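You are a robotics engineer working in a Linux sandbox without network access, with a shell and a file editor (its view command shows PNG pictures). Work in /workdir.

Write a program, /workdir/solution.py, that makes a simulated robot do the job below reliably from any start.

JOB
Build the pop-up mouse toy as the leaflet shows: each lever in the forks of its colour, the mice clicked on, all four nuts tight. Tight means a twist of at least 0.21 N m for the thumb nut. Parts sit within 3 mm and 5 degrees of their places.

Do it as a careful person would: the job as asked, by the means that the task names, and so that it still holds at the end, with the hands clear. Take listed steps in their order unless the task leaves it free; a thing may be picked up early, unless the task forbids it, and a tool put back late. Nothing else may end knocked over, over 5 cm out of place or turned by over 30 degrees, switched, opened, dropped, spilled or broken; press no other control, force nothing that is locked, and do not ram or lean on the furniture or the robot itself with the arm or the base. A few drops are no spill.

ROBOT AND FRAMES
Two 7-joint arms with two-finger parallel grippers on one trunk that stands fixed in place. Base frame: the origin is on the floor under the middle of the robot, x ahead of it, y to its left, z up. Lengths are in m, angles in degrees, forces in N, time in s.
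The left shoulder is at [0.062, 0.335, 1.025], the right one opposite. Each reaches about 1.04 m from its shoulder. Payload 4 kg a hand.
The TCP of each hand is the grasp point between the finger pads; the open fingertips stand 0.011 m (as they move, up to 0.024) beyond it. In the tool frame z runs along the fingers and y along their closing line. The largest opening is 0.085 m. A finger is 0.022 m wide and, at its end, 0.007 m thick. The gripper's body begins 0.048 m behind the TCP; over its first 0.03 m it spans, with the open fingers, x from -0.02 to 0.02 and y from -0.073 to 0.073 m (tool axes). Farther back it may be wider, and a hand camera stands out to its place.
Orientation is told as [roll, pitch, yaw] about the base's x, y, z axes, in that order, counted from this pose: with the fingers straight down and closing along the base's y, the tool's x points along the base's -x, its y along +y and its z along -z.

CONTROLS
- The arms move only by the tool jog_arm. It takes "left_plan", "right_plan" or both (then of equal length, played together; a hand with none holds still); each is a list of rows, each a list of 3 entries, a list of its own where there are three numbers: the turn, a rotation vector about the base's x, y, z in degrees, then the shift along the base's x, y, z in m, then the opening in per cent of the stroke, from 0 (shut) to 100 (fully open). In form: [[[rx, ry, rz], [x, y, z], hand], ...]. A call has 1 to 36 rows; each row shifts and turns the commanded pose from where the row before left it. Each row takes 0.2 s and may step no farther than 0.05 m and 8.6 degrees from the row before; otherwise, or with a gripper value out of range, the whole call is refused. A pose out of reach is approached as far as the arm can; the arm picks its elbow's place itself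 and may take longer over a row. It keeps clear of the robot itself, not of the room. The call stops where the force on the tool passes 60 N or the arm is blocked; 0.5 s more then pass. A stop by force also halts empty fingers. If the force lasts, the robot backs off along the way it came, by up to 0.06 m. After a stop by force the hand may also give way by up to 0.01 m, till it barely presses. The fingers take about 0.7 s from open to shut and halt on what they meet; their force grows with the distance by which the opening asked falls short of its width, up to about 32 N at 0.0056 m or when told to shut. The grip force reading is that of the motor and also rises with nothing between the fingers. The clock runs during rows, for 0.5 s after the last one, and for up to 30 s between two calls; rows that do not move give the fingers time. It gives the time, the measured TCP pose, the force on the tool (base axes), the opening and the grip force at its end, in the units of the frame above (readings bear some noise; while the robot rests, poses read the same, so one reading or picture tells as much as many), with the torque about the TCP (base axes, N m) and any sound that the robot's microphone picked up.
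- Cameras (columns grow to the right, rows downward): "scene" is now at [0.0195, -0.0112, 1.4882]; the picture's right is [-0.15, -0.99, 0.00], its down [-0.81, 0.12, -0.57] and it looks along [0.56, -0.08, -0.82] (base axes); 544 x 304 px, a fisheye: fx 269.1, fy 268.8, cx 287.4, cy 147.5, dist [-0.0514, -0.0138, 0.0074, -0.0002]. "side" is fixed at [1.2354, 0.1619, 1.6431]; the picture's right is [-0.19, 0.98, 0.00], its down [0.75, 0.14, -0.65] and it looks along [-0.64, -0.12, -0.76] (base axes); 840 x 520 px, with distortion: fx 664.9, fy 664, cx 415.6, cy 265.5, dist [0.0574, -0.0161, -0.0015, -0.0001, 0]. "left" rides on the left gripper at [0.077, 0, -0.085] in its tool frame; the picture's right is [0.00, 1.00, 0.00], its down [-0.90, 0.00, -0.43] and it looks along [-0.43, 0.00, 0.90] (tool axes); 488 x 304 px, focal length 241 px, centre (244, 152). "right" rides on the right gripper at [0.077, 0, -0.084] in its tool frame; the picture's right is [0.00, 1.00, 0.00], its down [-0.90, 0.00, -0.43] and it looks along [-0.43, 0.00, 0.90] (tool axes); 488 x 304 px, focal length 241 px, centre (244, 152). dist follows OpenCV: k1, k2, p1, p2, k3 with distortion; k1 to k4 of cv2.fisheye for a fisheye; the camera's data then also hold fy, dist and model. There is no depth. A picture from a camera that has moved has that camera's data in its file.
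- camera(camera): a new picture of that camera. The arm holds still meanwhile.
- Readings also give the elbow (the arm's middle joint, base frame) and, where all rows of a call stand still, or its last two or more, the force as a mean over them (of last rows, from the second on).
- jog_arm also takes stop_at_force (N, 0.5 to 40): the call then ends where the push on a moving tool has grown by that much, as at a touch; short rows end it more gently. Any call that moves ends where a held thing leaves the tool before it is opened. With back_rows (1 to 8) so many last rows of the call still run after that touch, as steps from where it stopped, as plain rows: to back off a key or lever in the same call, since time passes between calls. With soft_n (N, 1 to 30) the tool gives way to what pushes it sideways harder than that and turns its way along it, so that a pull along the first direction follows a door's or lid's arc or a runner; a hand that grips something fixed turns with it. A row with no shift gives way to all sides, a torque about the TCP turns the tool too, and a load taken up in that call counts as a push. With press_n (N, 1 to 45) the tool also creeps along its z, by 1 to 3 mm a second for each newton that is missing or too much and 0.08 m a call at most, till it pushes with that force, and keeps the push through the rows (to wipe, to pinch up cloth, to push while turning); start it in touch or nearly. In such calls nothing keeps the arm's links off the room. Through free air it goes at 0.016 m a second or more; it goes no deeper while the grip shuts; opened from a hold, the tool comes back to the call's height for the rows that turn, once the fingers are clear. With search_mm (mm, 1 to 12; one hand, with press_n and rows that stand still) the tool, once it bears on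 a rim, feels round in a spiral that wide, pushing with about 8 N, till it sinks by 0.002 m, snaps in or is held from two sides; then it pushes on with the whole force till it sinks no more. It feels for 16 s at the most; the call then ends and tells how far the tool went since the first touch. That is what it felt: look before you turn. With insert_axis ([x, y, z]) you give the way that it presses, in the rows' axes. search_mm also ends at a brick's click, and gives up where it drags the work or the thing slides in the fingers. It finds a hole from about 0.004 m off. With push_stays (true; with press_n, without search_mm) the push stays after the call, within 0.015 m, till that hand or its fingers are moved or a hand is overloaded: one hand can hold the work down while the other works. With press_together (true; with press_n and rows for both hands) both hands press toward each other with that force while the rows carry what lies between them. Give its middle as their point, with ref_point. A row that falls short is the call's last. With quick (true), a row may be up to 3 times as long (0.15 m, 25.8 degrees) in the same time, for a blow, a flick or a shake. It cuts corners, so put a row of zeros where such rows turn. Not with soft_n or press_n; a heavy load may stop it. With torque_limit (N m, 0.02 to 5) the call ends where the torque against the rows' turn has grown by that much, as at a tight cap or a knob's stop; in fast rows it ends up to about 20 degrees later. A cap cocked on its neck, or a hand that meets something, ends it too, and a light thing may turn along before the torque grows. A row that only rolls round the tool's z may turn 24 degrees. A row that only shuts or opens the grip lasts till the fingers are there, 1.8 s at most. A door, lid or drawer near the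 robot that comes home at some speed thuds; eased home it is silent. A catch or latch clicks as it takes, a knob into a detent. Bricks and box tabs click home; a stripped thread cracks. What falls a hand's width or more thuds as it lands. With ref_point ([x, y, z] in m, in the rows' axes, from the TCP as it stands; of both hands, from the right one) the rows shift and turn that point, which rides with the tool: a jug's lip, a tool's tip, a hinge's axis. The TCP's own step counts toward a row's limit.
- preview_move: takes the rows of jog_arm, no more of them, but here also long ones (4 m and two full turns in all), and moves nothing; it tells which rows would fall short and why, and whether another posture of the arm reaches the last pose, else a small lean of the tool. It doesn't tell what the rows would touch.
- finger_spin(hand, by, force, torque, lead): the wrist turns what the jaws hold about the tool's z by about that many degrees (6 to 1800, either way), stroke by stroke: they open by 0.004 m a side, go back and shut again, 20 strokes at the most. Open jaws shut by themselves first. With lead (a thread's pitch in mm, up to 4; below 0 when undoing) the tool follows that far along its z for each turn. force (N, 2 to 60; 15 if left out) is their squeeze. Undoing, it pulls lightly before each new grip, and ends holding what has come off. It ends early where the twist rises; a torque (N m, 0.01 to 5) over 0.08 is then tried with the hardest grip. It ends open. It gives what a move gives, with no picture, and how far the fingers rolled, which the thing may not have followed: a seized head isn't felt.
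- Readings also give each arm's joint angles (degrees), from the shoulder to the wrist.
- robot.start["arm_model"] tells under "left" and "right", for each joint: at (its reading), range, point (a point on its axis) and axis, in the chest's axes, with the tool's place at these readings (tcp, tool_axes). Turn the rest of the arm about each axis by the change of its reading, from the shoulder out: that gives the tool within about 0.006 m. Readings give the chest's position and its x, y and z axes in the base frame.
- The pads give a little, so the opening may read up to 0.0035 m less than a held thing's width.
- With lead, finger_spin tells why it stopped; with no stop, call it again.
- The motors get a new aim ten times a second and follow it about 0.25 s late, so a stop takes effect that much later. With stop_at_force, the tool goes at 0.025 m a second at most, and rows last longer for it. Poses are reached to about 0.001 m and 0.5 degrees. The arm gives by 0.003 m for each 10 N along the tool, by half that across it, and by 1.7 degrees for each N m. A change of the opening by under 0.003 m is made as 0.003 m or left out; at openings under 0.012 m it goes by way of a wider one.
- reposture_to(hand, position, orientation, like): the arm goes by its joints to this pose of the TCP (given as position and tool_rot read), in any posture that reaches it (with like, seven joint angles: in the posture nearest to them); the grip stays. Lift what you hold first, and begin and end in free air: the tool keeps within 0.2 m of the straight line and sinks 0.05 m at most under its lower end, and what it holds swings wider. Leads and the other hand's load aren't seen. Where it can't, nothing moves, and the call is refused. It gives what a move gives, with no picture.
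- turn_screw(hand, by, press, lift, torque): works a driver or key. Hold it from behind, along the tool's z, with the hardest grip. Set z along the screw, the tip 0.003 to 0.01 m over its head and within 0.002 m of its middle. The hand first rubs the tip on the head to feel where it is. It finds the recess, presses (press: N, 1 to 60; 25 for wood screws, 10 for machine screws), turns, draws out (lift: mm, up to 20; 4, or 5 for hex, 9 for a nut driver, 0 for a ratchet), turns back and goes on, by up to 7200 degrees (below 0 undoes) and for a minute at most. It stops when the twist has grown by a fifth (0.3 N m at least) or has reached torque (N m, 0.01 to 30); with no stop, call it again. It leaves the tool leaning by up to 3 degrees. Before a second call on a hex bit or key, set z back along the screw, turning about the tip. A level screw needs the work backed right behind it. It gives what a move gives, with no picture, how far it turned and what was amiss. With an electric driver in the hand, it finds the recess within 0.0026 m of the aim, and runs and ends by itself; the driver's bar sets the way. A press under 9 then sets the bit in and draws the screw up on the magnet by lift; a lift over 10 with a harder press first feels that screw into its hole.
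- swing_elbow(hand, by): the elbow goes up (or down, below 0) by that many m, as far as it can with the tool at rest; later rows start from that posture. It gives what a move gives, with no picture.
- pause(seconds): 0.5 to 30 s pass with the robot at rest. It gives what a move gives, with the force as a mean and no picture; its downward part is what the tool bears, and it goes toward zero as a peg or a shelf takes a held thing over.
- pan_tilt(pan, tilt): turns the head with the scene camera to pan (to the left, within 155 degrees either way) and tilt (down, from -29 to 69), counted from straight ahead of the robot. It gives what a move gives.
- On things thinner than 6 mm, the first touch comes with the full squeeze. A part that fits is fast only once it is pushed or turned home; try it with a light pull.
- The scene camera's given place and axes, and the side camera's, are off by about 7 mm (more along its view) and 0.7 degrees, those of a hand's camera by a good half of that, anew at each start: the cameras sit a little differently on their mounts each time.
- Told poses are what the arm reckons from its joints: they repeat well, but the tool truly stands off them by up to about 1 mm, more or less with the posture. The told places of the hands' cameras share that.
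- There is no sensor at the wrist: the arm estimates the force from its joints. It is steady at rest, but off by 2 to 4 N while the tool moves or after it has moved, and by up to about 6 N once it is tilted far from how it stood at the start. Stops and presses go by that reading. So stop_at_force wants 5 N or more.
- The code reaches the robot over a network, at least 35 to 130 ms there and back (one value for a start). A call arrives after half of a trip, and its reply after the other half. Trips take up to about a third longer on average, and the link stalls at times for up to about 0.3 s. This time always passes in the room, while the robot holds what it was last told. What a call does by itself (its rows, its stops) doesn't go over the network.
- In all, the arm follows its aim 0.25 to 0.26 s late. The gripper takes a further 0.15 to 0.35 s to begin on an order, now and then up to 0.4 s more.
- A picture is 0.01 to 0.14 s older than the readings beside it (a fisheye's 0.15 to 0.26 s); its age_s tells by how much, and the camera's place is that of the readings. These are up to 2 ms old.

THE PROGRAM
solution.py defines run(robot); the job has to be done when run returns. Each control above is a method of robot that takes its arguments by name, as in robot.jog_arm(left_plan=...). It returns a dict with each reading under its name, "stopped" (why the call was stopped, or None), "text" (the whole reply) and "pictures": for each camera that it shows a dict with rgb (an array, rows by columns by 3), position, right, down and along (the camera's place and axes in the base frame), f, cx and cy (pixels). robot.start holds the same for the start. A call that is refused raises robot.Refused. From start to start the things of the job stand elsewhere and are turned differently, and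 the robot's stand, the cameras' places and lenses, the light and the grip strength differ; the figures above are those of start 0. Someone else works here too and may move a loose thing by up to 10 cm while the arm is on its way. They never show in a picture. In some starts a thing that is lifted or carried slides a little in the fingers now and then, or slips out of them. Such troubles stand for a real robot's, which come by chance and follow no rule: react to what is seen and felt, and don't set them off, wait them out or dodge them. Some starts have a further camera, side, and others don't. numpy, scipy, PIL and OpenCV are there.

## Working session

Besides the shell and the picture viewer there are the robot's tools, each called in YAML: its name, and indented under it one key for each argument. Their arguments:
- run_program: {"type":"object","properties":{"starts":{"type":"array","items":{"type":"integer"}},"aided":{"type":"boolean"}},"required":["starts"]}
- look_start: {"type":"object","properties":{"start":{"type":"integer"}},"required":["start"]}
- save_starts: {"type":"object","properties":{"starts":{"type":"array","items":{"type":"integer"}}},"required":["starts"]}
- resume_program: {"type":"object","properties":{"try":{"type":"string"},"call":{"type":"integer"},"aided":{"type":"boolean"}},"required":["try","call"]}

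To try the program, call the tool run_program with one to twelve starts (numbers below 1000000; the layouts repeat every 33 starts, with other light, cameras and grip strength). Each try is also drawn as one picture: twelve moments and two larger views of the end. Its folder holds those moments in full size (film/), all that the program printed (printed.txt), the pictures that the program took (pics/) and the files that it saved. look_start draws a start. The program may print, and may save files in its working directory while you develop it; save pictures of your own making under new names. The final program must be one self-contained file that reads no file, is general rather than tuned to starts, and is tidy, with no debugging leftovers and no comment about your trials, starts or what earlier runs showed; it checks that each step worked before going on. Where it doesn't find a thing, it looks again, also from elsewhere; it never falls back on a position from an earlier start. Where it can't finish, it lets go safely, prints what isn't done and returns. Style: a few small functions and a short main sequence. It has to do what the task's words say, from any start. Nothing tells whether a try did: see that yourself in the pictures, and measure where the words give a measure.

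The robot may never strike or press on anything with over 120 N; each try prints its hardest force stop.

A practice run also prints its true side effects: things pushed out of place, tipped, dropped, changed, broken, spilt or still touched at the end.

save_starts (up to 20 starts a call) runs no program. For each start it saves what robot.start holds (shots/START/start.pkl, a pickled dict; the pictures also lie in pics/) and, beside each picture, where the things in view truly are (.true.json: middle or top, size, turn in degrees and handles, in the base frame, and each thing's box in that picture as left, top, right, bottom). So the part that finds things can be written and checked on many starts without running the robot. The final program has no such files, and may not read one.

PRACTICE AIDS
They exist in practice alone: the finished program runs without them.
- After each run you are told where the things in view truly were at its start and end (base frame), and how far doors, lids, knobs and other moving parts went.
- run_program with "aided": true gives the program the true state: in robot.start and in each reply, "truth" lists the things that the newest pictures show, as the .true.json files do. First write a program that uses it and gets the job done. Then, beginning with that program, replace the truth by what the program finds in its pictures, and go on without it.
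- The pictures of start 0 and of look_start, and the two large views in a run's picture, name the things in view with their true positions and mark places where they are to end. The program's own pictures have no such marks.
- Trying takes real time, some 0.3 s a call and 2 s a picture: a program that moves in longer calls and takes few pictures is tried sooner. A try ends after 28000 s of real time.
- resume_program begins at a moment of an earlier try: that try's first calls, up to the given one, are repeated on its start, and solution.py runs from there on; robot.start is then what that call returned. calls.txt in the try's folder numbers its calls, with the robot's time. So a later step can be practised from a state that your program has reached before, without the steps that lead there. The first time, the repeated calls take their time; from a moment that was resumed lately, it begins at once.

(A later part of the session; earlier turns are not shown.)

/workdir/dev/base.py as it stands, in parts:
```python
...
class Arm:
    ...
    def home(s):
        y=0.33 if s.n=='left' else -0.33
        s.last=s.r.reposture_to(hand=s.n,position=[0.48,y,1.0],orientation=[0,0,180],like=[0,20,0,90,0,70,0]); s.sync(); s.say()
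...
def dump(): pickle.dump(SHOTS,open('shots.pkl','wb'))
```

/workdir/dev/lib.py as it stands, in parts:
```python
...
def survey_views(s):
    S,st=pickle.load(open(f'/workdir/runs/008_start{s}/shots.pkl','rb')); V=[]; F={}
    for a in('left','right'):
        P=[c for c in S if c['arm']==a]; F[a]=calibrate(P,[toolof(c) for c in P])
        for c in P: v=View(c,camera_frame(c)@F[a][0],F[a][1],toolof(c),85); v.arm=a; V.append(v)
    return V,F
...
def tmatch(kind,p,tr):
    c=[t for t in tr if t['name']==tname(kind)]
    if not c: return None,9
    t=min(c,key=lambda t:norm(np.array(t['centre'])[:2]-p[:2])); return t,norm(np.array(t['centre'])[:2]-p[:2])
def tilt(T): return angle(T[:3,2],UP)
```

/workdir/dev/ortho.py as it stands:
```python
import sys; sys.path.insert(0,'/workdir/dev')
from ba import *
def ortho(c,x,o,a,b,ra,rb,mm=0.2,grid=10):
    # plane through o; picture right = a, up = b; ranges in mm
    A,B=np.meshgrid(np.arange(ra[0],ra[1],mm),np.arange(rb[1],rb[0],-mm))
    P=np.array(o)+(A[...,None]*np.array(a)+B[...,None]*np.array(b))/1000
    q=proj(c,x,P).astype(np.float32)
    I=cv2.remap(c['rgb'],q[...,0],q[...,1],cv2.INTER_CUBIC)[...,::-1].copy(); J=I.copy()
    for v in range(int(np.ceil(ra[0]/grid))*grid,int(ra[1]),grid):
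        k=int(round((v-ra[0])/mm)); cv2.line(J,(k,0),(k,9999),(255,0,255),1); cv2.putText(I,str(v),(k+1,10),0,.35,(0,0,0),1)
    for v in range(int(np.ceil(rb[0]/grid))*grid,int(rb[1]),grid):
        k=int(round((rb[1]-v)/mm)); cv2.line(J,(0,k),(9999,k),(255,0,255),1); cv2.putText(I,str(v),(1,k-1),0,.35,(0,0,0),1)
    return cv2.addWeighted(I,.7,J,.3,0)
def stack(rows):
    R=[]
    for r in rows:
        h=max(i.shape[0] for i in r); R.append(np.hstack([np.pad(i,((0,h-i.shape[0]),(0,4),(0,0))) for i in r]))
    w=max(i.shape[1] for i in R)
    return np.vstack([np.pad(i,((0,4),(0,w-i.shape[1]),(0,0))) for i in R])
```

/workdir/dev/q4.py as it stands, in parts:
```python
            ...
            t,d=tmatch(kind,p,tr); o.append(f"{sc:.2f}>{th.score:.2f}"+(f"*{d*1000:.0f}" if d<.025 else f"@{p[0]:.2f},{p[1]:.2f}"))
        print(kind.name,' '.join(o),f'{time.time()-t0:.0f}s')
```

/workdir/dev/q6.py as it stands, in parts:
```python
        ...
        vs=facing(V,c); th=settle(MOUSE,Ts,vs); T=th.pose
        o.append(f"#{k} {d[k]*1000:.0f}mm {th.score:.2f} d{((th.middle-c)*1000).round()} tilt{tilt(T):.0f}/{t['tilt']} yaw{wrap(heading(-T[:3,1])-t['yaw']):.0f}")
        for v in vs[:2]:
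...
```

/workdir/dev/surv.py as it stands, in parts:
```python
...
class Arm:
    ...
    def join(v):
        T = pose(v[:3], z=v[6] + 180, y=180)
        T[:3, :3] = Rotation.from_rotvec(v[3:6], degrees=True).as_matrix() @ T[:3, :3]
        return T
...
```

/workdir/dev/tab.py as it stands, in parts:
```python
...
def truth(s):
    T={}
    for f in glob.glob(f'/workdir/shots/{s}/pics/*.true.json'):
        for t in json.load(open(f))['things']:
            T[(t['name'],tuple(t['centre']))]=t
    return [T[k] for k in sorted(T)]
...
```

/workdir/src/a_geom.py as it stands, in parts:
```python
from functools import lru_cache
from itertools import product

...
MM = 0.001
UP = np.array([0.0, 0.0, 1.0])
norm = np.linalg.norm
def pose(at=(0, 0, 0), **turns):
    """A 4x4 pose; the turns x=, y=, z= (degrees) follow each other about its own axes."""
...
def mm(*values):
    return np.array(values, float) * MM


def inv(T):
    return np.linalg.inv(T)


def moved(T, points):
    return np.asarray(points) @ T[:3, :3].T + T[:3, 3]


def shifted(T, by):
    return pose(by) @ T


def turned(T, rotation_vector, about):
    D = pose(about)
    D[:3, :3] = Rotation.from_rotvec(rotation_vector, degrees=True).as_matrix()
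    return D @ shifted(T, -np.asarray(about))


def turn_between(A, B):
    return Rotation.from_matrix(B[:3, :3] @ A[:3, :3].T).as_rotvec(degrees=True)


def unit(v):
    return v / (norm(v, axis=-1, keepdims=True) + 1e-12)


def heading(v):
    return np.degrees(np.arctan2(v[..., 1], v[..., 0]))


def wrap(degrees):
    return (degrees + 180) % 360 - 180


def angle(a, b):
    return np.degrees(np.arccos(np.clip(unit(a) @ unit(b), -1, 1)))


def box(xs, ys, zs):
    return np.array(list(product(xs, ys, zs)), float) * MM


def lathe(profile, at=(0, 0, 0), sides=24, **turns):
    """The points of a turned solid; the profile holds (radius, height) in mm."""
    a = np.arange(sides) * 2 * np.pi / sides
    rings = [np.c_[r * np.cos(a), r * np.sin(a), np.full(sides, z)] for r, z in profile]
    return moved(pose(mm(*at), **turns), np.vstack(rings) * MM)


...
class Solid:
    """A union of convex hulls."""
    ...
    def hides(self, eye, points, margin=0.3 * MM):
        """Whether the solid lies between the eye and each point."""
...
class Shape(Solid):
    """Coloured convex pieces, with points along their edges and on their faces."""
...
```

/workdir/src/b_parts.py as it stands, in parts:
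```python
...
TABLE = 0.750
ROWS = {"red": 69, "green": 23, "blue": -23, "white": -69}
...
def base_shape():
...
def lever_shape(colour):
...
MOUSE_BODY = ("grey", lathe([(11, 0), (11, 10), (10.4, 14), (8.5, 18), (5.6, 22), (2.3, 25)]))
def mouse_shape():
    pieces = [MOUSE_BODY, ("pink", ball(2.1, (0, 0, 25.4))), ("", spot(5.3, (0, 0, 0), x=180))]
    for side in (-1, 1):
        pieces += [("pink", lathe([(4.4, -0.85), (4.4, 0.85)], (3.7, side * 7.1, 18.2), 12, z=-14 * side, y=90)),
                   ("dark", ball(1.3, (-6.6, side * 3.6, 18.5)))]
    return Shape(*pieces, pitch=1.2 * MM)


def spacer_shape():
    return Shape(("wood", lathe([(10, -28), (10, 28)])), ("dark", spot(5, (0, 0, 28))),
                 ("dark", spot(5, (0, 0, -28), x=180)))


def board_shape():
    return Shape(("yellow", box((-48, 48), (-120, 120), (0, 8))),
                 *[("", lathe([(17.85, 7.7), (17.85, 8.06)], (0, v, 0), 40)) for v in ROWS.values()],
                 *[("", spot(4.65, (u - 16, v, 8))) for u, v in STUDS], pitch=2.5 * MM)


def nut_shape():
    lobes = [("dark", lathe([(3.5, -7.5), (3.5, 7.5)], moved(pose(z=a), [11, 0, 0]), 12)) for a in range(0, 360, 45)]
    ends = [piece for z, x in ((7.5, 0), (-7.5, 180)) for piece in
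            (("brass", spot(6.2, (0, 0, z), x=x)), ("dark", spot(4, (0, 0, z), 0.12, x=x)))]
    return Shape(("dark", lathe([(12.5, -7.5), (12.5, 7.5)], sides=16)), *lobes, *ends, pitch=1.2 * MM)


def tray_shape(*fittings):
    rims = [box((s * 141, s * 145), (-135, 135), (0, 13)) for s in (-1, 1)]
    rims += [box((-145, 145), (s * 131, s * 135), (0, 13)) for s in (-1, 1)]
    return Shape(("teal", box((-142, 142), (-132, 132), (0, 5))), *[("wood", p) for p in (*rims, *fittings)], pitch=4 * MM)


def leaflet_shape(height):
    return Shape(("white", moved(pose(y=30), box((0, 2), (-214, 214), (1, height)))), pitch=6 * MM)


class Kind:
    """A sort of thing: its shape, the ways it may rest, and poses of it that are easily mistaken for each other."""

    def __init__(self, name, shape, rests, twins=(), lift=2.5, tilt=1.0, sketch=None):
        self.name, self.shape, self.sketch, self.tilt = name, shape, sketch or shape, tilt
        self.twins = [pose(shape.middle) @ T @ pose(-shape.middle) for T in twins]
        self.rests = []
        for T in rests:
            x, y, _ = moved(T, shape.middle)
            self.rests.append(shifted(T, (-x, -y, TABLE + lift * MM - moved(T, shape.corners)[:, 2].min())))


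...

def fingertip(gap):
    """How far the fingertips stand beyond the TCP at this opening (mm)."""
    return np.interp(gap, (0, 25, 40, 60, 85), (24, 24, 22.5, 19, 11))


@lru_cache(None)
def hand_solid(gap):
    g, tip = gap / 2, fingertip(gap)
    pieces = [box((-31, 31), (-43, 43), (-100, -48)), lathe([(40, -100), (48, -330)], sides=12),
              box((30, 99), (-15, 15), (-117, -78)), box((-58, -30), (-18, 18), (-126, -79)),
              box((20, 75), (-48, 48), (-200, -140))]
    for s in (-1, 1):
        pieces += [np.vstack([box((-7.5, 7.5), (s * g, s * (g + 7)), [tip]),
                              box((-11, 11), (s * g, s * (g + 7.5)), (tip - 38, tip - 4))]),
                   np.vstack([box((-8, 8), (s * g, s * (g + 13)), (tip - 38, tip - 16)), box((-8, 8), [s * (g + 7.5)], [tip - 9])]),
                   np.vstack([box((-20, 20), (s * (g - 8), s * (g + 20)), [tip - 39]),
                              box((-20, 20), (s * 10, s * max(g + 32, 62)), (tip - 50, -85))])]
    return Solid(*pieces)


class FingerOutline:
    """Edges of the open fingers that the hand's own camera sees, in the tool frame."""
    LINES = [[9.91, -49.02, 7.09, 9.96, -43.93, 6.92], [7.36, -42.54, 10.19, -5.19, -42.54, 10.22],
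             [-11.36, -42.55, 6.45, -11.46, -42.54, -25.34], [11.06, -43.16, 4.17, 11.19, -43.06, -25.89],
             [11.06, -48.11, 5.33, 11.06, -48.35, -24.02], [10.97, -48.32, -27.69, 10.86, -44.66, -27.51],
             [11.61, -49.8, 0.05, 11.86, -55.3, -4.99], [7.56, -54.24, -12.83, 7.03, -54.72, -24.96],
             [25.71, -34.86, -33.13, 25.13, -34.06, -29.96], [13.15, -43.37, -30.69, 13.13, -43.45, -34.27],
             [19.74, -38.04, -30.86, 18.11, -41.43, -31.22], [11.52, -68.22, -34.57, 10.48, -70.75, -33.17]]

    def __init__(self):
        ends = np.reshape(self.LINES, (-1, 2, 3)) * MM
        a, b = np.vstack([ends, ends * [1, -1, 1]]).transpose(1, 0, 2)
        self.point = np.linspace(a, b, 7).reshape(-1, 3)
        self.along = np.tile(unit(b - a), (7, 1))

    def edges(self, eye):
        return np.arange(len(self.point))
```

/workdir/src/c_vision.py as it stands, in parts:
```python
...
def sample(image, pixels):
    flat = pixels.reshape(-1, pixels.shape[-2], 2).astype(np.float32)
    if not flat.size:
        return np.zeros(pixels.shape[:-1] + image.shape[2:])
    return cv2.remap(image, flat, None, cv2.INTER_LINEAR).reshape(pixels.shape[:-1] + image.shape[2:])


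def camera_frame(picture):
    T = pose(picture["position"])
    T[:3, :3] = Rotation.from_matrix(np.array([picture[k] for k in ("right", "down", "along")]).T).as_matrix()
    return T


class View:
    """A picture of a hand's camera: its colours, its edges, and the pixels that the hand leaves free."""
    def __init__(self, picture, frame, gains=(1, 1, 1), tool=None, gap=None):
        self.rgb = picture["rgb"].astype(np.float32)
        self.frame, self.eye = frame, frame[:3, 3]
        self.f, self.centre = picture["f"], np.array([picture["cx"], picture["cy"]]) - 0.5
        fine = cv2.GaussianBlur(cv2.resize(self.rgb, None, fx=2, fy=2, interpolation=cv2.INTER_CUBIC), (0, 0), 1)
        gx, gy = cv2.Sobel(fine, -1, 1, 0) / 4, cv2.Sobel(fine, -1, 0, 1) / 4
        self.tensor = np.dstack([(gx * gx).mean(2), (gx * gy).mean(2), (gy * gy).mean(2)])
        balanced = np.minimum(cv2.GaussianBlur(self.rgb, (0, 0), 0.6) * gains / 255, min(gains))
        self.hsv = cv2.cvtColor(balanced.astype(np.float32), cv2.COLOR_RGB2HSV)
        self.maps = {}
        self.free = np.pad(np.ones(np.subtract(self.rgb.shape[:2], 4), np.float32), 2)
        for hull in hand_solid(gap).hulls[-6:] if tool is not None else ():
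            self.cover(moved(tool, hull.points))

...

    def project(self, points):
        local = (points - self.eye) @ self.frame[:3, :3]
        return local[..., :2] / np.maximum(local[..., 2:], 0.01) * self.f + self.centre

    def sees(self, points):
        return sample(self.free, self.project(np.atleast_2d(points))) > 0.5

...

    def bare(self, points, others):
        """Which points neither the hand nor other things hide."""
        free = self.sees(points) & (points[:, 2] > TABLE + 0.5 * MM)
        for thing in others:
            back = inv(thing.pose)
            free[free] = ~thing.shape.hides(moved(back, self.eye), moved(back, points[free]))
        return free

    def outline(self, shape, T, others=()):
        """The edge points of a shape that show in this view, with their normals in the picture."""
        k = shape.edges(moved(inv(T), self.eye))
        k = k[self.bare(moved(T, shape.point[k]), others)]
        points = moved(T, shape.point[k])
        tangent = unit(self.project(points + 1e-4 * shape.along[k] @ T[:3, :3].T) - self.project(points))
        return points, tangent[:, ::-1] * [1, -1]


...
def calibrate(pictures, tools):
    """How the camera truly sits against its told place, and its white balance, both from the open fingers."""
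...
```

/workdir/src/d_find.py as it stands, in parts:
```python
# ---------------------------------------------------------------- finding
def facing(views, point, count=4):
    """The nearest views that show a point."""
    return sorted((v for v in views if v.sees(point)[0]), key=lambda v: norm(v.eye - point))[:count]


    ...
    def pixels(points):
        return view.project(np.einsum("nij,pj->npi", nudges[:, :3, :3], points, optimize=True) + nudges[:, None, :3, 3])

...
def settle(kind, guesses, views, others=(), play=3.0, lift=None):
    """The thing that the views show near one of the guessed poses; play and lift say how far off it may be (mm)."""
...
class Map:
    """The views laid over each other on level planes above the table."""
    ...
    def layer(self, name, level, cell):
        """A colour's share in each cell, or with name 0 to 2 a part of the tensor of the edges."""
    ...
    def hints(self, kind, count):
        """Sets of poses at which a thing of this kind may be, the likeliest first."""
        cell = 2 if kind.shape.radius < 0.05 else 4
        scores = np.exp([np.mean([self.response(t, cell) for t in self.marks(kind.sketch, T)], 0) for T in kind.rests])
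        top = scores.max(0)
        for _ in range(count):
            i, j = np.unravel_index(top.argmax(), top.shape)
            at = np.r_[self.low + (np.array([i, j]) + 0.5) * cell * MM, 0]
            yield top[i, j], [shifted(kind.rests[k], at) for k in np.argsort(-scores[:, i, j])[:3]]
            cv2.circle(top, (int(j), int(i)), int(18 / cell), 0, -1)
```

```bash
cd /workdir && python - <<'EOF'
p='/workdir/src/b_parts.py'; s=open(p).read()
a=s.index('class Kind:'); b=s.index('class FingerOutline')
s=s[:a]+'''def fingertip(gap):
    """How far the fingertips stand beyond the TCP at this opening (mm)."""
    return np.interp(gap, (0, 25, 40, 60, 85), (24, 24, 22.5, 19, 11))


@lru_cache(None)
def finger_solid(gap):
    g, tip = gap / 2, fingertip(gap)
    pad = np.vstack([box((-7.5, 7.5), (g, g + 7), [tip]), box((-11, 11), (g, g + 7.5), (tip - 38, tip - 4))])
    back = np.vstack([box((-8, 8), (g + 1, g + 13), (tip - 38, tip - 16)), box((-8, 8), [g + 7.5], [tip - 9])])
    links = np.vstack([box((-20, 20), (g - 4, g + 20), [tip - 39]), box((-20, 20), (min(g, 20), max(g + 32, 62)), (tip - 52, -75))])
    return Solid(*[piece * [1, side, 1] for piece in (pad, back, links) for side in (-1, 1)])


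@lru_cache(None)
def hand_solid(gap):
    return Solid(*[hull.points for hull in finger_solid(gap).hulls], box((-31, 31), (-43, 43), (-100, -48)),
                 lathe([(40, -100), (48, -330)], sides=12), box((30, 99), (-15, 15), (-117, -78)),
                 box((-58, -30), (-18, 18), (-126, -79)), box((20, 75), (-48, 48), (-200, -140)))


def hand(at, yaw, lean=0):
    """The tool pointing down; at yaw 180 its camera is on the far side, and a lean lifts the camera."""
    return pose(at, z=yaw, y=180 + lean)


def grips(width, places, yaws, leans):
    """Tool poses on a part, by where the fingertips are in it (mm)."""
    return [hand(mm(*tip), yaw, lean) @ pose((0, 0, -fingertip(width) * MM)) for tip, yaw, lean in product(places, yaws, leans)]


def circle(step, end=360, start=0, **turns):
    return [pose(z=a, **turns) for a in np.arange(start, end, step)]


LEANS = (0, -10, 10, -20, 20, -30, 30, -40, 40)
YAWS = range(0, 360, 15)


class Kind:
    """A sort of thing: its shape, the ways it may rest, poses of it that look much alike, and how to grip it."""

    def __init__(self, name, shape, rests, twins=(), lift=0.0, tilt=0.05, sketch=None, width=0, holds=()):
        self.name, self.shape, self.sketch, self.tilt = name, shape, sketch or shape, tilt
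        self.width, self.holds = width, np.array(holds)
        self.twins = [pose(shape.middle) @ T @ pose(-shape.middle) for T in twins]
        self.rests = [self.resting(T, (0, 0, TABLE + lift * MM)) for T in rests]

    def resting(self, T, place):
        """The pose with the attitude of T in which the thing rests on this place."""
        return shifted(T, place - np.r_[moved(T, self.shape.middle)[:2], moved(T, self.shape.corners)[:, 2].min()])


BASE = Kind("base", base_shape(), circle(4), width=28,
            holds=grips(28, [(-43, v, 30) for v in (23, -23)], (0, 180), LEANS[:5]))
LEVERS = [Kind(f"{colour} lever", lever_shape(colour), circle(6), [pose(x=a) for a in range(-60, 61, 20)], 10, 6, width=12,
               holds=[T for lean in LEANS for T in grips(12, [(u, 0, abs(lean) / 9 - 3) for u in (30, 40, 50, 58, 65)], (0, 180), [lean])])
          for colour in ROWS]
MOUSE = Kind("mouse", mouse_shape(), [pose()] + circle(20, y=97), circle(24), 2.5, 5, Shape(MOUSE_BODY), width=22,
             holds=[T for lean in LEANS + (-50, 50) for T in grips(22, [(0, 0, abs(lean) / 9 + 2)], YAWS, [lean])])
SPACER = Kind("spacer", spacer_shape(), [pose()] + circle(10, 180, y=90), lift=2.5, tilt=1, width=20,
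              holds=grips(20, [(0, 0, 8)], YAWS, LEANS))
BOARD = Kind("board", board_shape(), circle(4, 180), lift=21, tilt=1, width=33,
             holds=grips(33, [(u, v, 0) for u in (-31.5, 31.5) for v in (-23, 23)], (90, 270), [0]))
NUT = Kind("nut", nut_shape(), [pose()], circle(11.25, 45), 2.5, 6, width=27,
           holds=[T for lean in LEANS for T in grips(27, [(0, 0, abs(lean) / 12 - 4)], np.arange(22.5, 360, 45), [lean])])
RACK = Kind("lever tray", tray_shape(*[box((u - 4, u + 4), (-120, 120), (5, 14)) for u in (10, 100)]), circle(3, 31, -30))
TRAY = Kind("spacer tray", tray_shape(*[lathe([(3, 5), (3, 21)], (-20, v, 0), 8) for v in (-96, -32, 32, 96)]), circle(3, 31, -30))
LEAFLET = Kind("leaflet", Shape(("white", np.vstack([box([0, 320], (-250, 250), [0]), box([160], (-250, 250), [277])])), pitch=8 * MM),
               circle(2, 31, -30))


class Thing:
    def __init__(self, kind, T, score=0.0):
        self.kind, self.shape, self.pose, self.score = kind, kind.shape, T, score

    @property
    def middle(self):
        return moved(self.pose, self.shape.middle)

    @property
    def cloud(self):
        return moved(self.pose, self.shape.cloud)

    def distance(self, points):
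        return self.shape.distance(moved(inv(self.pose), np.atleast_2d(points)))


'''+s[b:]
s=s.replace('''def leaflet_shape(height):
    return Shape(("white", moved(pose(y=30), box((0, 2), (-214, 214), (1, height)))), pitch=6 * MM)


''','')
s=s.replace('''LEAFLET = Kind("leaflet", Shape(("white", np.vstack([box([0, 320], (-250, 250), [0]), box([160], (-250, 250), [277])])), pitch=8 * MM),
               circle(2, 31, -30))
''','''LEAFLET = Kind("leaflet", Shape(("white", moved(pose(y=30), box((0, 2), (-214, 214), (1, 40)))), pitch=6 * MM), circle(2, 31, -30))
LEAFLET_ROOM = Shape(("", np.vstack([box((0, 320), (-250, 250), [0]), box([160], (-250, 250), [277])])), pitch=6 * MM)
''')
open(p,'w').write(s)

p='/workdir/src/c_vision.py'; s=open(p).read()
a=s.index('        self.free = np.pad('); b=s.index('    def project(self')
s=s[:a]+'''        self.inside = np.pad(np.ones(np.subtract(self.rgb.shape[:2], 4), np.float32), 2)
        self.free, self.tool, self.fingers = self.inside.copy(), tool, tool is not None and finger_solid(gap)
        for hull in self.fingers.hulls if self.fingers else ():
            cv2.fillConvexPoly(self.free, cv2.convexHull(self.project(moved(tool, hull.points)).round().astype(np.int32)), 0)
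        self.free = cv2.erode(self.free, np.ones((3, 3)))

'''+s[b:]
a=s.index('    def bare(self'); b=s.index('    def outline(self')
s=s[:a]+'''    def bare(self, points, others):
        """Which points neither the fingers nor other things hide."""
        def hidden(solid, T, among):
            return solid.hides(moved(inv(T), self.eye), moved(inv(T), points[among]))

        bare = (sample(self.inside, self.project(points)) > 0.5) & (points[:, 2] > TABLE + 0.5 * MM)
        doubt = bare & ~self.sees(points)
        if self.fingers and doubt.any():
            bare[doubt] = ~hidden(self.fingers, self.tool, doubt)
        for thing in others:
            bare[bare] = ~hidden(thing.shape, thing.pose, bare)
        return bare

'''+s[b:]
open(p,'w').write(s)

p='/workdir/src/d_find.py'; s=open(p).read()
s=s.replace('''            yield top[i, j], [shifted(kind.rests[k], at) for k in np.argsort(-scores[:, i, j])[:3]]''','''            yield [shifted(kind.rests[k], at) for k in np.argsort(-scores[:, i, j])[:None if kind is MOUSE else 3]]''')
s+='''
    def find(self, kind, count, known, earlier=()):
        """Up to count things of a kind that are not among the known ones."""
        def taken(T, among):
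            core = moved(T, kind.shape.hulls[0].points.mean(0))
            return any(other.distance(core)[0] < 1.5 * MM for other in among)

        found = []
        hints = (guesses for guesses in self.hints(kind, 30) if not taken(guesses[0], known))
        for guesses in [[T] for T in earlier] + list(islice(hints, count + 3 if count > 1 else 2)):
            middle = moved(guesses[0], kind.shape.middle)
            views = facing(self.views, middle)
            if views:
                found.append(settle(kind, guesses, views, around(known, middle, kind.shape.radius + 0.03)))
        things = []
        for thing in sorted(found, key=lambda thing: -thing.score):
            if thing.score > SURE and not taken(thing.pose, known + things):
                things.append(thing)
        return things[:count]

    def clutter(self, known):
        """Points over whatever else lies on the table."""
        other = 1 - np.maximum(self.layer("wood", 2, 4), self.layer("teal", 2, 4)) > 0.75
        cells = np.argwhere(cv2.morphologyEx(other.astype(np.uint8), cv2.MORPH_OPEN, np.ones((12, 12))))
        points = np.c_[self.low + (cells + 0.5) * 4 * MM, np.full(len(cells), TABLE + 0.03)]
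        return points[cKDTree(np.vstack([t.cloud[:, :2] for t in known])).query(points[:, :2])[0] > 0.012]
'''
s=s.replace('''def facing(views''','''SURE = 0.48  # the likeness from which a thing counts as seen


def around(things, point, reach):
    """The things that may hide something within reach of the point."""
    return [t for t in things if t.kind not in (RACK, TRAY, LEAFLET) and t.distance(point)[0] < reach]


def facing(views''')
open(p,'w').write(s)
p='/workdir/src/a_geom.py'; s=open(p).read()
s=s.replace("from itertools import product","from itertools import islice, product")
s=s.replace("return np.degrees(np.arccos(np.clip(unit(a) @ unit(b), -1, 1)))","return np.degrees(np.arccos(np.clip(dot(unit(a), unit(b)), -1, 1)))")
s=s.replace("def heading(v):","def dot(a, b):\n    return (a * b).sum(-1)\n\n\ndef heading(v):")
open(p,'w').write(s)
EOF
cat > src/e_arm.py <<'EOF'


# ---------------------------------------------------------------- the arms
class Mishap(Exception):
    """A step went wrong; a new try may mend it."""


class Unseen(Mishap):
    """A thing is not where it was."""


class Arm:
    UPPER, FORE, WRIST, REACH = 0.421, 0.3145, 0.3095, 0.726
    OVERHEAD = TABLE + 0.11  # nothing but the leaflet stands this high

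    def __init__(self, robot, side):
        self.robot, self.side, self.sign = robot, side, 1 if side == "left" else -1
        self.shoulder = np.array([0.061, 0.332 * self.sign, 1.025])
        self.home = hand((0.40, 0.56 * self.sign, 1.0), 180 + 25 * self.sign)
        self.reading = robot.start
        self.aim, self.opening = self.tool, 85
        self.fix, self.gains = None, None
        self.held, self.hold = None, None

    @property
    def tool(self):
        roll, pitch, yaw = self.reading[f"{self.side}_tool_rot"]
        return pose(self.reading[f"{self.side}_position"], z=yaw, y=pitch, x=roll) @ pose(y=180)

    @property
    def gap(self):
        return self.reading[f"{self.side}_finger_gap"] / MM

    def effort(self, T, lift=0.04):
        """How awkward each of these tool poses is; endless if it, or the pose so much higher, is out of reach."""
        x, z = T[..., :3, 0], T[..., :3, 2]
        wrist = T[..., :3, 3] - self.WRIST * z - self.shoulder
        span, raised = norm(wrist, axis=-1), norm(wrist + lift * UP, axis=-1)
        side = unit(np.cross(UP, wrist))
        bend = np.arccos(np.clip((span ** 2 + self.FORE ** 2 - self.UPPER ** 2) / (2 * span * self.FORE), -1, 1))[..., None]
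        forearm = np.cos(bend) * unit(wrist) + np.sin(bend) * np.cross(side, unit(wrist))
        hinge = unit(np.cross(forearm, z))
        q5, q6 = angle(hinge, side), angle(forearm, z)
        q7, lean = angle(x, np.cross(z, hinge)), angle(z, -UP)
        twist = np.abs(wrap(heading(self.upright(T)) - heading(wrist)))
        easy = (span > 0.28) & (raised < self.REACH) & (q5 < 95) & (q6 > 12) & (q6 < 112) & (np.maximum(q7, twist) < 160)
        cost = (lean / 22) ** 2 + (q5 / 60) ** 2 + (q7 / 120) ** 4 + np.maximum(raised - 0.70, 0) / 0.015
        return np.where(easy, cost, np.inf)

    @staticmethod
    def upright(T):
        """The tool's x once the tool is swung to point straight down."""
        x, z = T[..., :3, 0], T[..., :3, 2]
        return x + x[..., 2:] / (1 - z[..., 2:]) * (z - UP)

    def split(self, T):
        """A pose as place, swing from the vertical and twist, the last counted without passing the wrist's stop."""
        swing = unit(np.cross(-UP, T[:3, 2])) * angle(-UP, T[:3, 2])
        bearing = heading(T[:3, 3] - self.WRIST * T[:3, 2] - self.shoulder)
        return np.r_[T[:3, 3], swing, bearing + wrap(heading(self.upright(T)) - bearing)]

    def between(self, A, B):
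        a, b = self.split(A), self.split(B)
        count = int(max(norm(b[:3] - a[:3]) / 0.008, norm(b[3:] - a[3:]) / 1.3)) + 2
        return [turned(hand(v[:3], v[6] + 180), v[3:6], v[:3]) for v in np.linspace(a, b, count)[1:]]

    def lowest(self, T):
        points = hand_solid(round(self.opening or self.gap)).corners
        if self.held:
            points = np.vstack([points, moved(inv(self.hold), self.held.shape.corners)])
        return moved(T, points)[:, 2].min()

    def aloft(self, T):
        """The pose raised clear of the table's things, and drawn in if it is then out of reach."""
        T = shifted(T, UP * max(self.OVERHEAD - self.lowest(T), 0))
        wrist = T[:3, 3] - self.WRIST * T[:3, 2] - self.shoulder
        excess = max(norm(wrist[:2]) - np.sqrt(self.REACH ** 2 - wrist[2] ** 2), 0)
        return shifted(T, -excess * unit(wrist * [1, 1, 0]))

    def call(self, control, **options):
        self.reading = getattr(self.robot, control)(**options)
        if self.held:
            self.held.pose = self.tool @ inv(self.hold)
        return self.reading["stopped"]

    def follow(self, legs, step=0.047, rest=0, **options):
        """Runs along chains of poses; gives the reason if the arm stopped on the way."""
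        rows, percent = [], round(self.opening / 0.85, 1)
        for leg in legs:
            for T, after in zip(leg, leg[1:] + [None]):
                if after is None or norm((after - self.aim)[:3, 3]) > step or norm(turn_between(self.aim, after)) > 8.2:
                    count = int(max(norm((T - self.aim)[:3, 3]) / step, norm(turn_between(self.aim, T)) / 8.2) - 1e-6) + 1
                    for left in range(count, 0, -1):
                        turn, shift = (turn_between(self.aim, T) / left).round(1), ((T - self.aim)[:3, 3] / left).round(4)
                        self.aim = shifted(turned(self.aim, turn, self.aim[:3, 3]), shift)
                        rows.append([turn.tolist(), shift.tolist(), percent])
        rows += [[[0, 0, 0], [0, 0, 0], percent]] * rest
        stopped = None
        while rows and not stopped:
            stopped = self.call("jog_arm", **{f"{self.side}_plan": rows[:36]}, **options)
            rows = rows[36:]
        off, turn = (self.tool - self.aim)[:3, 3], turn_between(self.aim, self.tool)
        if stopped or "press_n" in options or norm(off) > 0.004 or norm(turn) > 2.5:
            self.aim = self.tool
        elif not options:
            self.aim = shifted(turned(self.aim, 0.4 * turn, self.aim[:3, 3]), 0.4 * off)
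        return stopped

    def move(self, T, **options):
        return self.follow([self.between(self.aim, T)], **options)

    def travel(self, T):
        """Goes to a pose over the tops of the things."""
        start, end = self.aloft(self.aim), self.aloft(T)
        legs = [self.between(self.aim, start), [self.aloft(P) for P in self.between(start, end)], self.between(end, T)]
        stopped = self.follow(legs, rest=1)
        if stopped or norm((self.tool - T)[:3, 3]) > 0.005 or norm(turn_between(self.tool, T)) > 3:
            raise Mishap(stopped or f"the {self.side} arm fell short")

    def rise(self, by):
        return self.move(shifted(self.aim, UP * by), step=0.02)

    def set_opening(self, opening):
        self.opening = min(opening, 85)
        self.follow([], rest=3)

    def straighten(self):
        """Goes home by the joints, elbow up."""
        self.move(self.aloft(self.aim))
        self.call("reposture_to", hand=self.side, position=self.home[:3, 3].tolist(), orientation=[0, 0, 25 * self.sign - 180 * self.sign],
                  like=[-34 * self.sign, 20, 0, 90, 0, 70, 0])
        self.aim = self.tool

    def park(self):
        if norm((self.aim - self.home)[:3, 3]) > 0.01:
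            self.travel(self.home)

    def picture(self):
        return self.robot.camera(camera=self.side)["pictures"][self.side]

    def view(self, picture, tool):
        return View(picture, camera_frame(picture) @ self.fix, self.gains, tool, round(self.gap))

    def look(self):
        return self.view(self.picture(), self.tool)

    def sweep(self):
        """Views from above of this arm's half of the table."""
        self.opening, pictures, tools = 85, [], []
        for row, x in enumerate((0.42, 0.58, 0.74)):
            for y in (0.5, 0.3, 0.1)[::(-1) ** row]:
                self.travel(hand((x, y * self.sign, 0.97), 180, 25))
                pictures.append(self.picture())
                tools.append(self.tool)
        self.park()
        if self.fix is None:
            self.fix, self.gains = calibrate(pictures, tools)
        return [self.view(picture, tool) for picture, tool in zip(pictures, tools)]
EOF
cat > dev/q7.py <<'EOF'
from lib import *
for s in map(int,sys.argv[1:]):
    t0=time.time(); V,F=survey_views(s); tr=truth(s%33); M=Map(V,(.34,-.7),(1.02,.7)); known=[]; o=[]
    for kind,n in [(LEAFLET,1),(RACK,1),(TRAY,1),(BASE,1),(BOARD,1),*[(k,1) for k in LEVERS],(NUT,4),(SPACER,4),(MOUSE,4)]:
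        f=M.find(kind,n,known); known+=f
        if kind is LEAFLET and f: f[0].shape=LEAFLET_ROOM
        e=[]
        for th in f:
            t,d=tmatch(kind,th.middle,tr)
            e.append(f"{th.score:.2f}"+('' if not t or (d>.025 and kind is NUT) else (f"!{d*1000:.0f}mm" if d>.004 else '')+(f"!t{tilt(th.pose):.0f}/{t['tilt']}" if min(abs(tilt(th.pose)-t['tilt']),abs(180-tilt(th.pose)-t['tilt']) if kind is SPACER else 99)>5 else '')))
        o.append(kind.name[:3]+' '+' '.join(e)+(' MISSING' if len(f)<n else ''))
    cl=M.clutter(known)
    pickle.dump(([(t.kind.name,t.pose,t.score) for t in known],cl),open(f'/workdir/dev/world{s}.pkl','wb'))
    print(s,'|'.join(o),len(cl),f'{time.time()-t0:.0f}s',flush=True)
EOF
cd dev; export OMP_NUM_THREADS=1 OPENBLAS_NUM_THREADS=1; (python q7.py 100 131 110 119 122 107 > /tmp/o1 2>&1 &  python q7.py 128 125 101 104 129 123 > /tmp/o2 2>&1; wait); cat /tmp/o1 /tmp/o2
```

```text
Traceback (most recent call last):
  File "/workdir/dev/q7.py", line 5, in <module>
    f=M.find(kind,n,known); known+=f
  File "/workdir/src/d_find.py", line 157, in find
    found.append(settle(kind, guesses, views, around(known, middle, kind.shape.radius + 0.03)))
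                 ~~~~~~^^^^^^^^^^^^^^^^^^^^^^^^^^^^^^^^^^^^^^^^^^^^^^^^^^^^^^^^^^^^^^^^^^^^^^^
  File "/workdir/src/d_find.py", line 65, in settle
    guesses = best([shake(shape, T, views, spread, others) for T in guesses], 3)
                    ~~~~~^^^^^^^^^^^^^^^^^^^^^^^^^^^^^^^^^
  File "/workdir/src/d_find.py", line 51, in shake
    scores = likeness(shape, T, views, others, nudges)
  File "/workdir/src/d_find.py", line 26, in likeness
    g = view.strength(pixels(points[::every]), normals[::every])
  File "/workdir/src/c_vision.py", line 77, in strength
    xx, xy, yy = np.moveaxis(sample(self.tensor, pixels * 2 + 0.5), -1, 0)
                             ~~~~~~^^^^^^^^^^^^^^^^^^^^^^^^^^^^^^^
  File "/workdir/src/c_vision.py", line 18, in sample
    flat = pixels.reshape(-1, pixels.shape[-2], 2).astype(np.float32)
           ~~~~~~~~~~~~~~^^^^^^^^^^^^^^^^^^^^^^^^^
ValueError: cannot reshape array of size 0 into shape (0,2)
Traceback (most recent call last):
  File "/workdir/dev/q7.py", line 5, in <module>
    f=M.find(kind,n,known); known+=f
  File "/workdir/src/d_find.py", line 157, in find
    found.append(settle(kind, guesses, views, around(known, middle, kind.shape.radius + 0.03)))
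                 ~~~~~~^^^^^^^^^^^^^^^^^^^^^^^^^^^^^^^^^^^^^^^^^^^^^^^^^^^^^^^^^^^^^^^^^^^^^^^
  File "/workdir/src/d_find.py", line 65, in settle
    guesses = best([shake(shape, T, views, spread, others) for T in guesses], 3)
                    ~~~~~^^^^^^^^^^^^^^^^^^^^^^^^^^^^^^^^^
  File "/workdir/src/d_find.py", line 51, in shake
    scores = likeness(shape, T, views, others, nudges)
  File "/workdir/src/d_find.py", line 26, in likeness
    g = view.strength(pixels(points[::every]), normals[::every])
  File "/workdir/src/c_vision.py", line 77, in strength
    xx, xy, yy = np.moveaxis(sample(self.tensor, pixels * 2 + 0.5), -1, 0)
                             ~~~~~~^^^^^^^^^^^^^^^^^^^^^^^^^^^^^^^
  File "/workdir/src/c_vision.py", line 18, in sample
    flat = pixels.reshape(-1, pixels.shape[-2], 2).astype(np.float32)
           ~~~~~~~~~~~~~~^^^^^^^^^^^^^^^^^^^^^^^^^
ValueError: cannot reshape array of size 0 into shape (0,2)
```

```bash
cd /workdir && python - <<'EOF'
p='/workdir/src/c_vision.py'; s=open(p).read()
s=s.replace('''    flat = pixels.reshape(-1, pixels.shape[-2], 2).astype(np.float32)
    if not flat.size:
        return np.zeros(pixels.shape[:-1] + image.shape[2:])
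''','''    if not pixels.size:
        return np.zeros(pixels.shape[:-1] + image.shape[2:])
    flat = pixels.reshape(-1, pixels.shape[-2], 2).astype(np.float32)
''')
open(p,'w').write(s)
EOF
ls src; cd dev; export OMP_NUM_THREADS=1 OPENBLAS_NUM_THREADS=1; (python q7.py 100 131 110 119 122 107 > /tmp/o1 2>&1 &  python q7.py 128 125 101 104 129 123 > /tmp/o2 2>&1; wait); cat /tmp/o1 /tmp/o2
```

```text
a_geom.py
b_parts.py
c_vision.py
d_find.py
e_arm.py
100 lea 0.57|lev 0.77|spa 0.63|bas 0.59!4mm|boa 0.78|red 0.76|gre 0.74|blu 0.78|whi 0.70|nut 0.61!t5/0 0.59!t5/0 0.58 0.56|spa 0.70 0.69 0.67 0.65|mou 0.71 0.60 0.59 0.57 9142 38s
131 lea 0.73|lev 0.74|spa 0.68|bas 0.68|boa 0.88|red 0.73|gre 0.70|blu 0.72|whi 0.70|nut 0.74 0.74 0.72 0.70|spa 0.78 0.76 0.74 0.68|mou 0.62 0.59 0.57 0.55 9215 37s
110 lea 0.54|lev 0.74|spa 0.69|bas 0.65|boa 0.90|red 0.75|gre 0.76|blu 0.76|whi 0.71|nut 0.68 0.67 0.66 0.60|spa 0.77 0.76 0.75 0.69|mou 0.57 0.56 0.56 0.55 6496 37s
119 lea 0.61|lev 0.72|spa 0.63|bas 0.68|boa 0.75|red 0.78|gre 0.73|blu 0.77|whi 0.68|nut 0.73 0.66 0.66 0.66|spa 0.77 0.77 0.77 0.75|mou 0.63!t98/103 0.63 0.62!t98/103 0.58 8317 37s
122 lea 0.54|lev 0.78|spa 0.67|bas 0.63|boa 0.89|red 0.74|gre 0.75|blu 0.74|whi 0.77|nut 0.73 0.72 0.69 0.67|spa 0.74 0.70 0.67 0.67|mou 0.67 0.60 0.59 0.57 7501 38s
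107 lea 0.69|lev 0.75|spa 0.69|bas 0.64|boa 0.88|red 0.77|gre 0.69|blu 0.78|whi 0.71|nut 0.69 0.65!t14/27 0.61 0.51|spa 0.75 0.75 0.63!5mm 0.63|mou 0.61 0.59 0.58 0.52 9577 37s
128 lea 0.59|lev 0.76|spa 0.70|bas 0.73|boa 0.93|red 0.76|gre 0.76|blu 0.56|whi 0.70|nut 0.76 0.72 0.70 0.67|spa 0.79 0.79 0.76 0.75|mou 0.64 0.61 0.61 0.60 6673 38s
125 lea 0.60|lev 0.76|spa 0.70|bas 0.71|boa 0.94|red 0.76|gre 0.71|blu 0.78|whi 0.71|nut 0.72 0.69 0.66 0.64|spa 0.81 0.81 0.79 0.79|mou 0.60 0.60 0.59 0.58 7278 37s
101 lea 0.65|lev 0.72|spa 0.67|bas 0.69|boa 0.89|red 0.73|gre 0.74|blu 0.77|whi 0.67|nut 0.69 0.65 0.65 0.64|spa 0.79 0.77 0.77 0.74|mou 0.63 0.62 0.59 0.56!t6/0 8206 35s
104 lea 0.56|lev 0.77|spa 0.71|bas 0.72|boa 0.93|red 0.75|gre 0.74|blu 0.79|whi 0.72|nut 0.74 0.72 0.72 0.64|spa 0.80 0.78 0.76 0.76|mou 0.59 0.58 0.58 0.58 7114 37s
129 lea 0.50|lev 0.80|spa 0.72|bas 0.74|boa 0.92|red 0.78|gre 0.75|blu 0.79|whi 0.72|nut 0.78 0.74 0.73 0.71|spa 0.82 0.82 0.81 0.77|mou 0.70 0.63 0.63 0.61 7551 38s
123 lea  MISSING|lev 0.75|spa 0.68|bas 0.66|boa 0.91|red 0.74|gre 0.76|blu 0.78|whi 0.72|nut 0.72 0.72 0.71 0.70|spa 0.79 0.75 0.75 0.74|mou 0.68!t97/103 0.62 0.62 0.56 10590 36s
```

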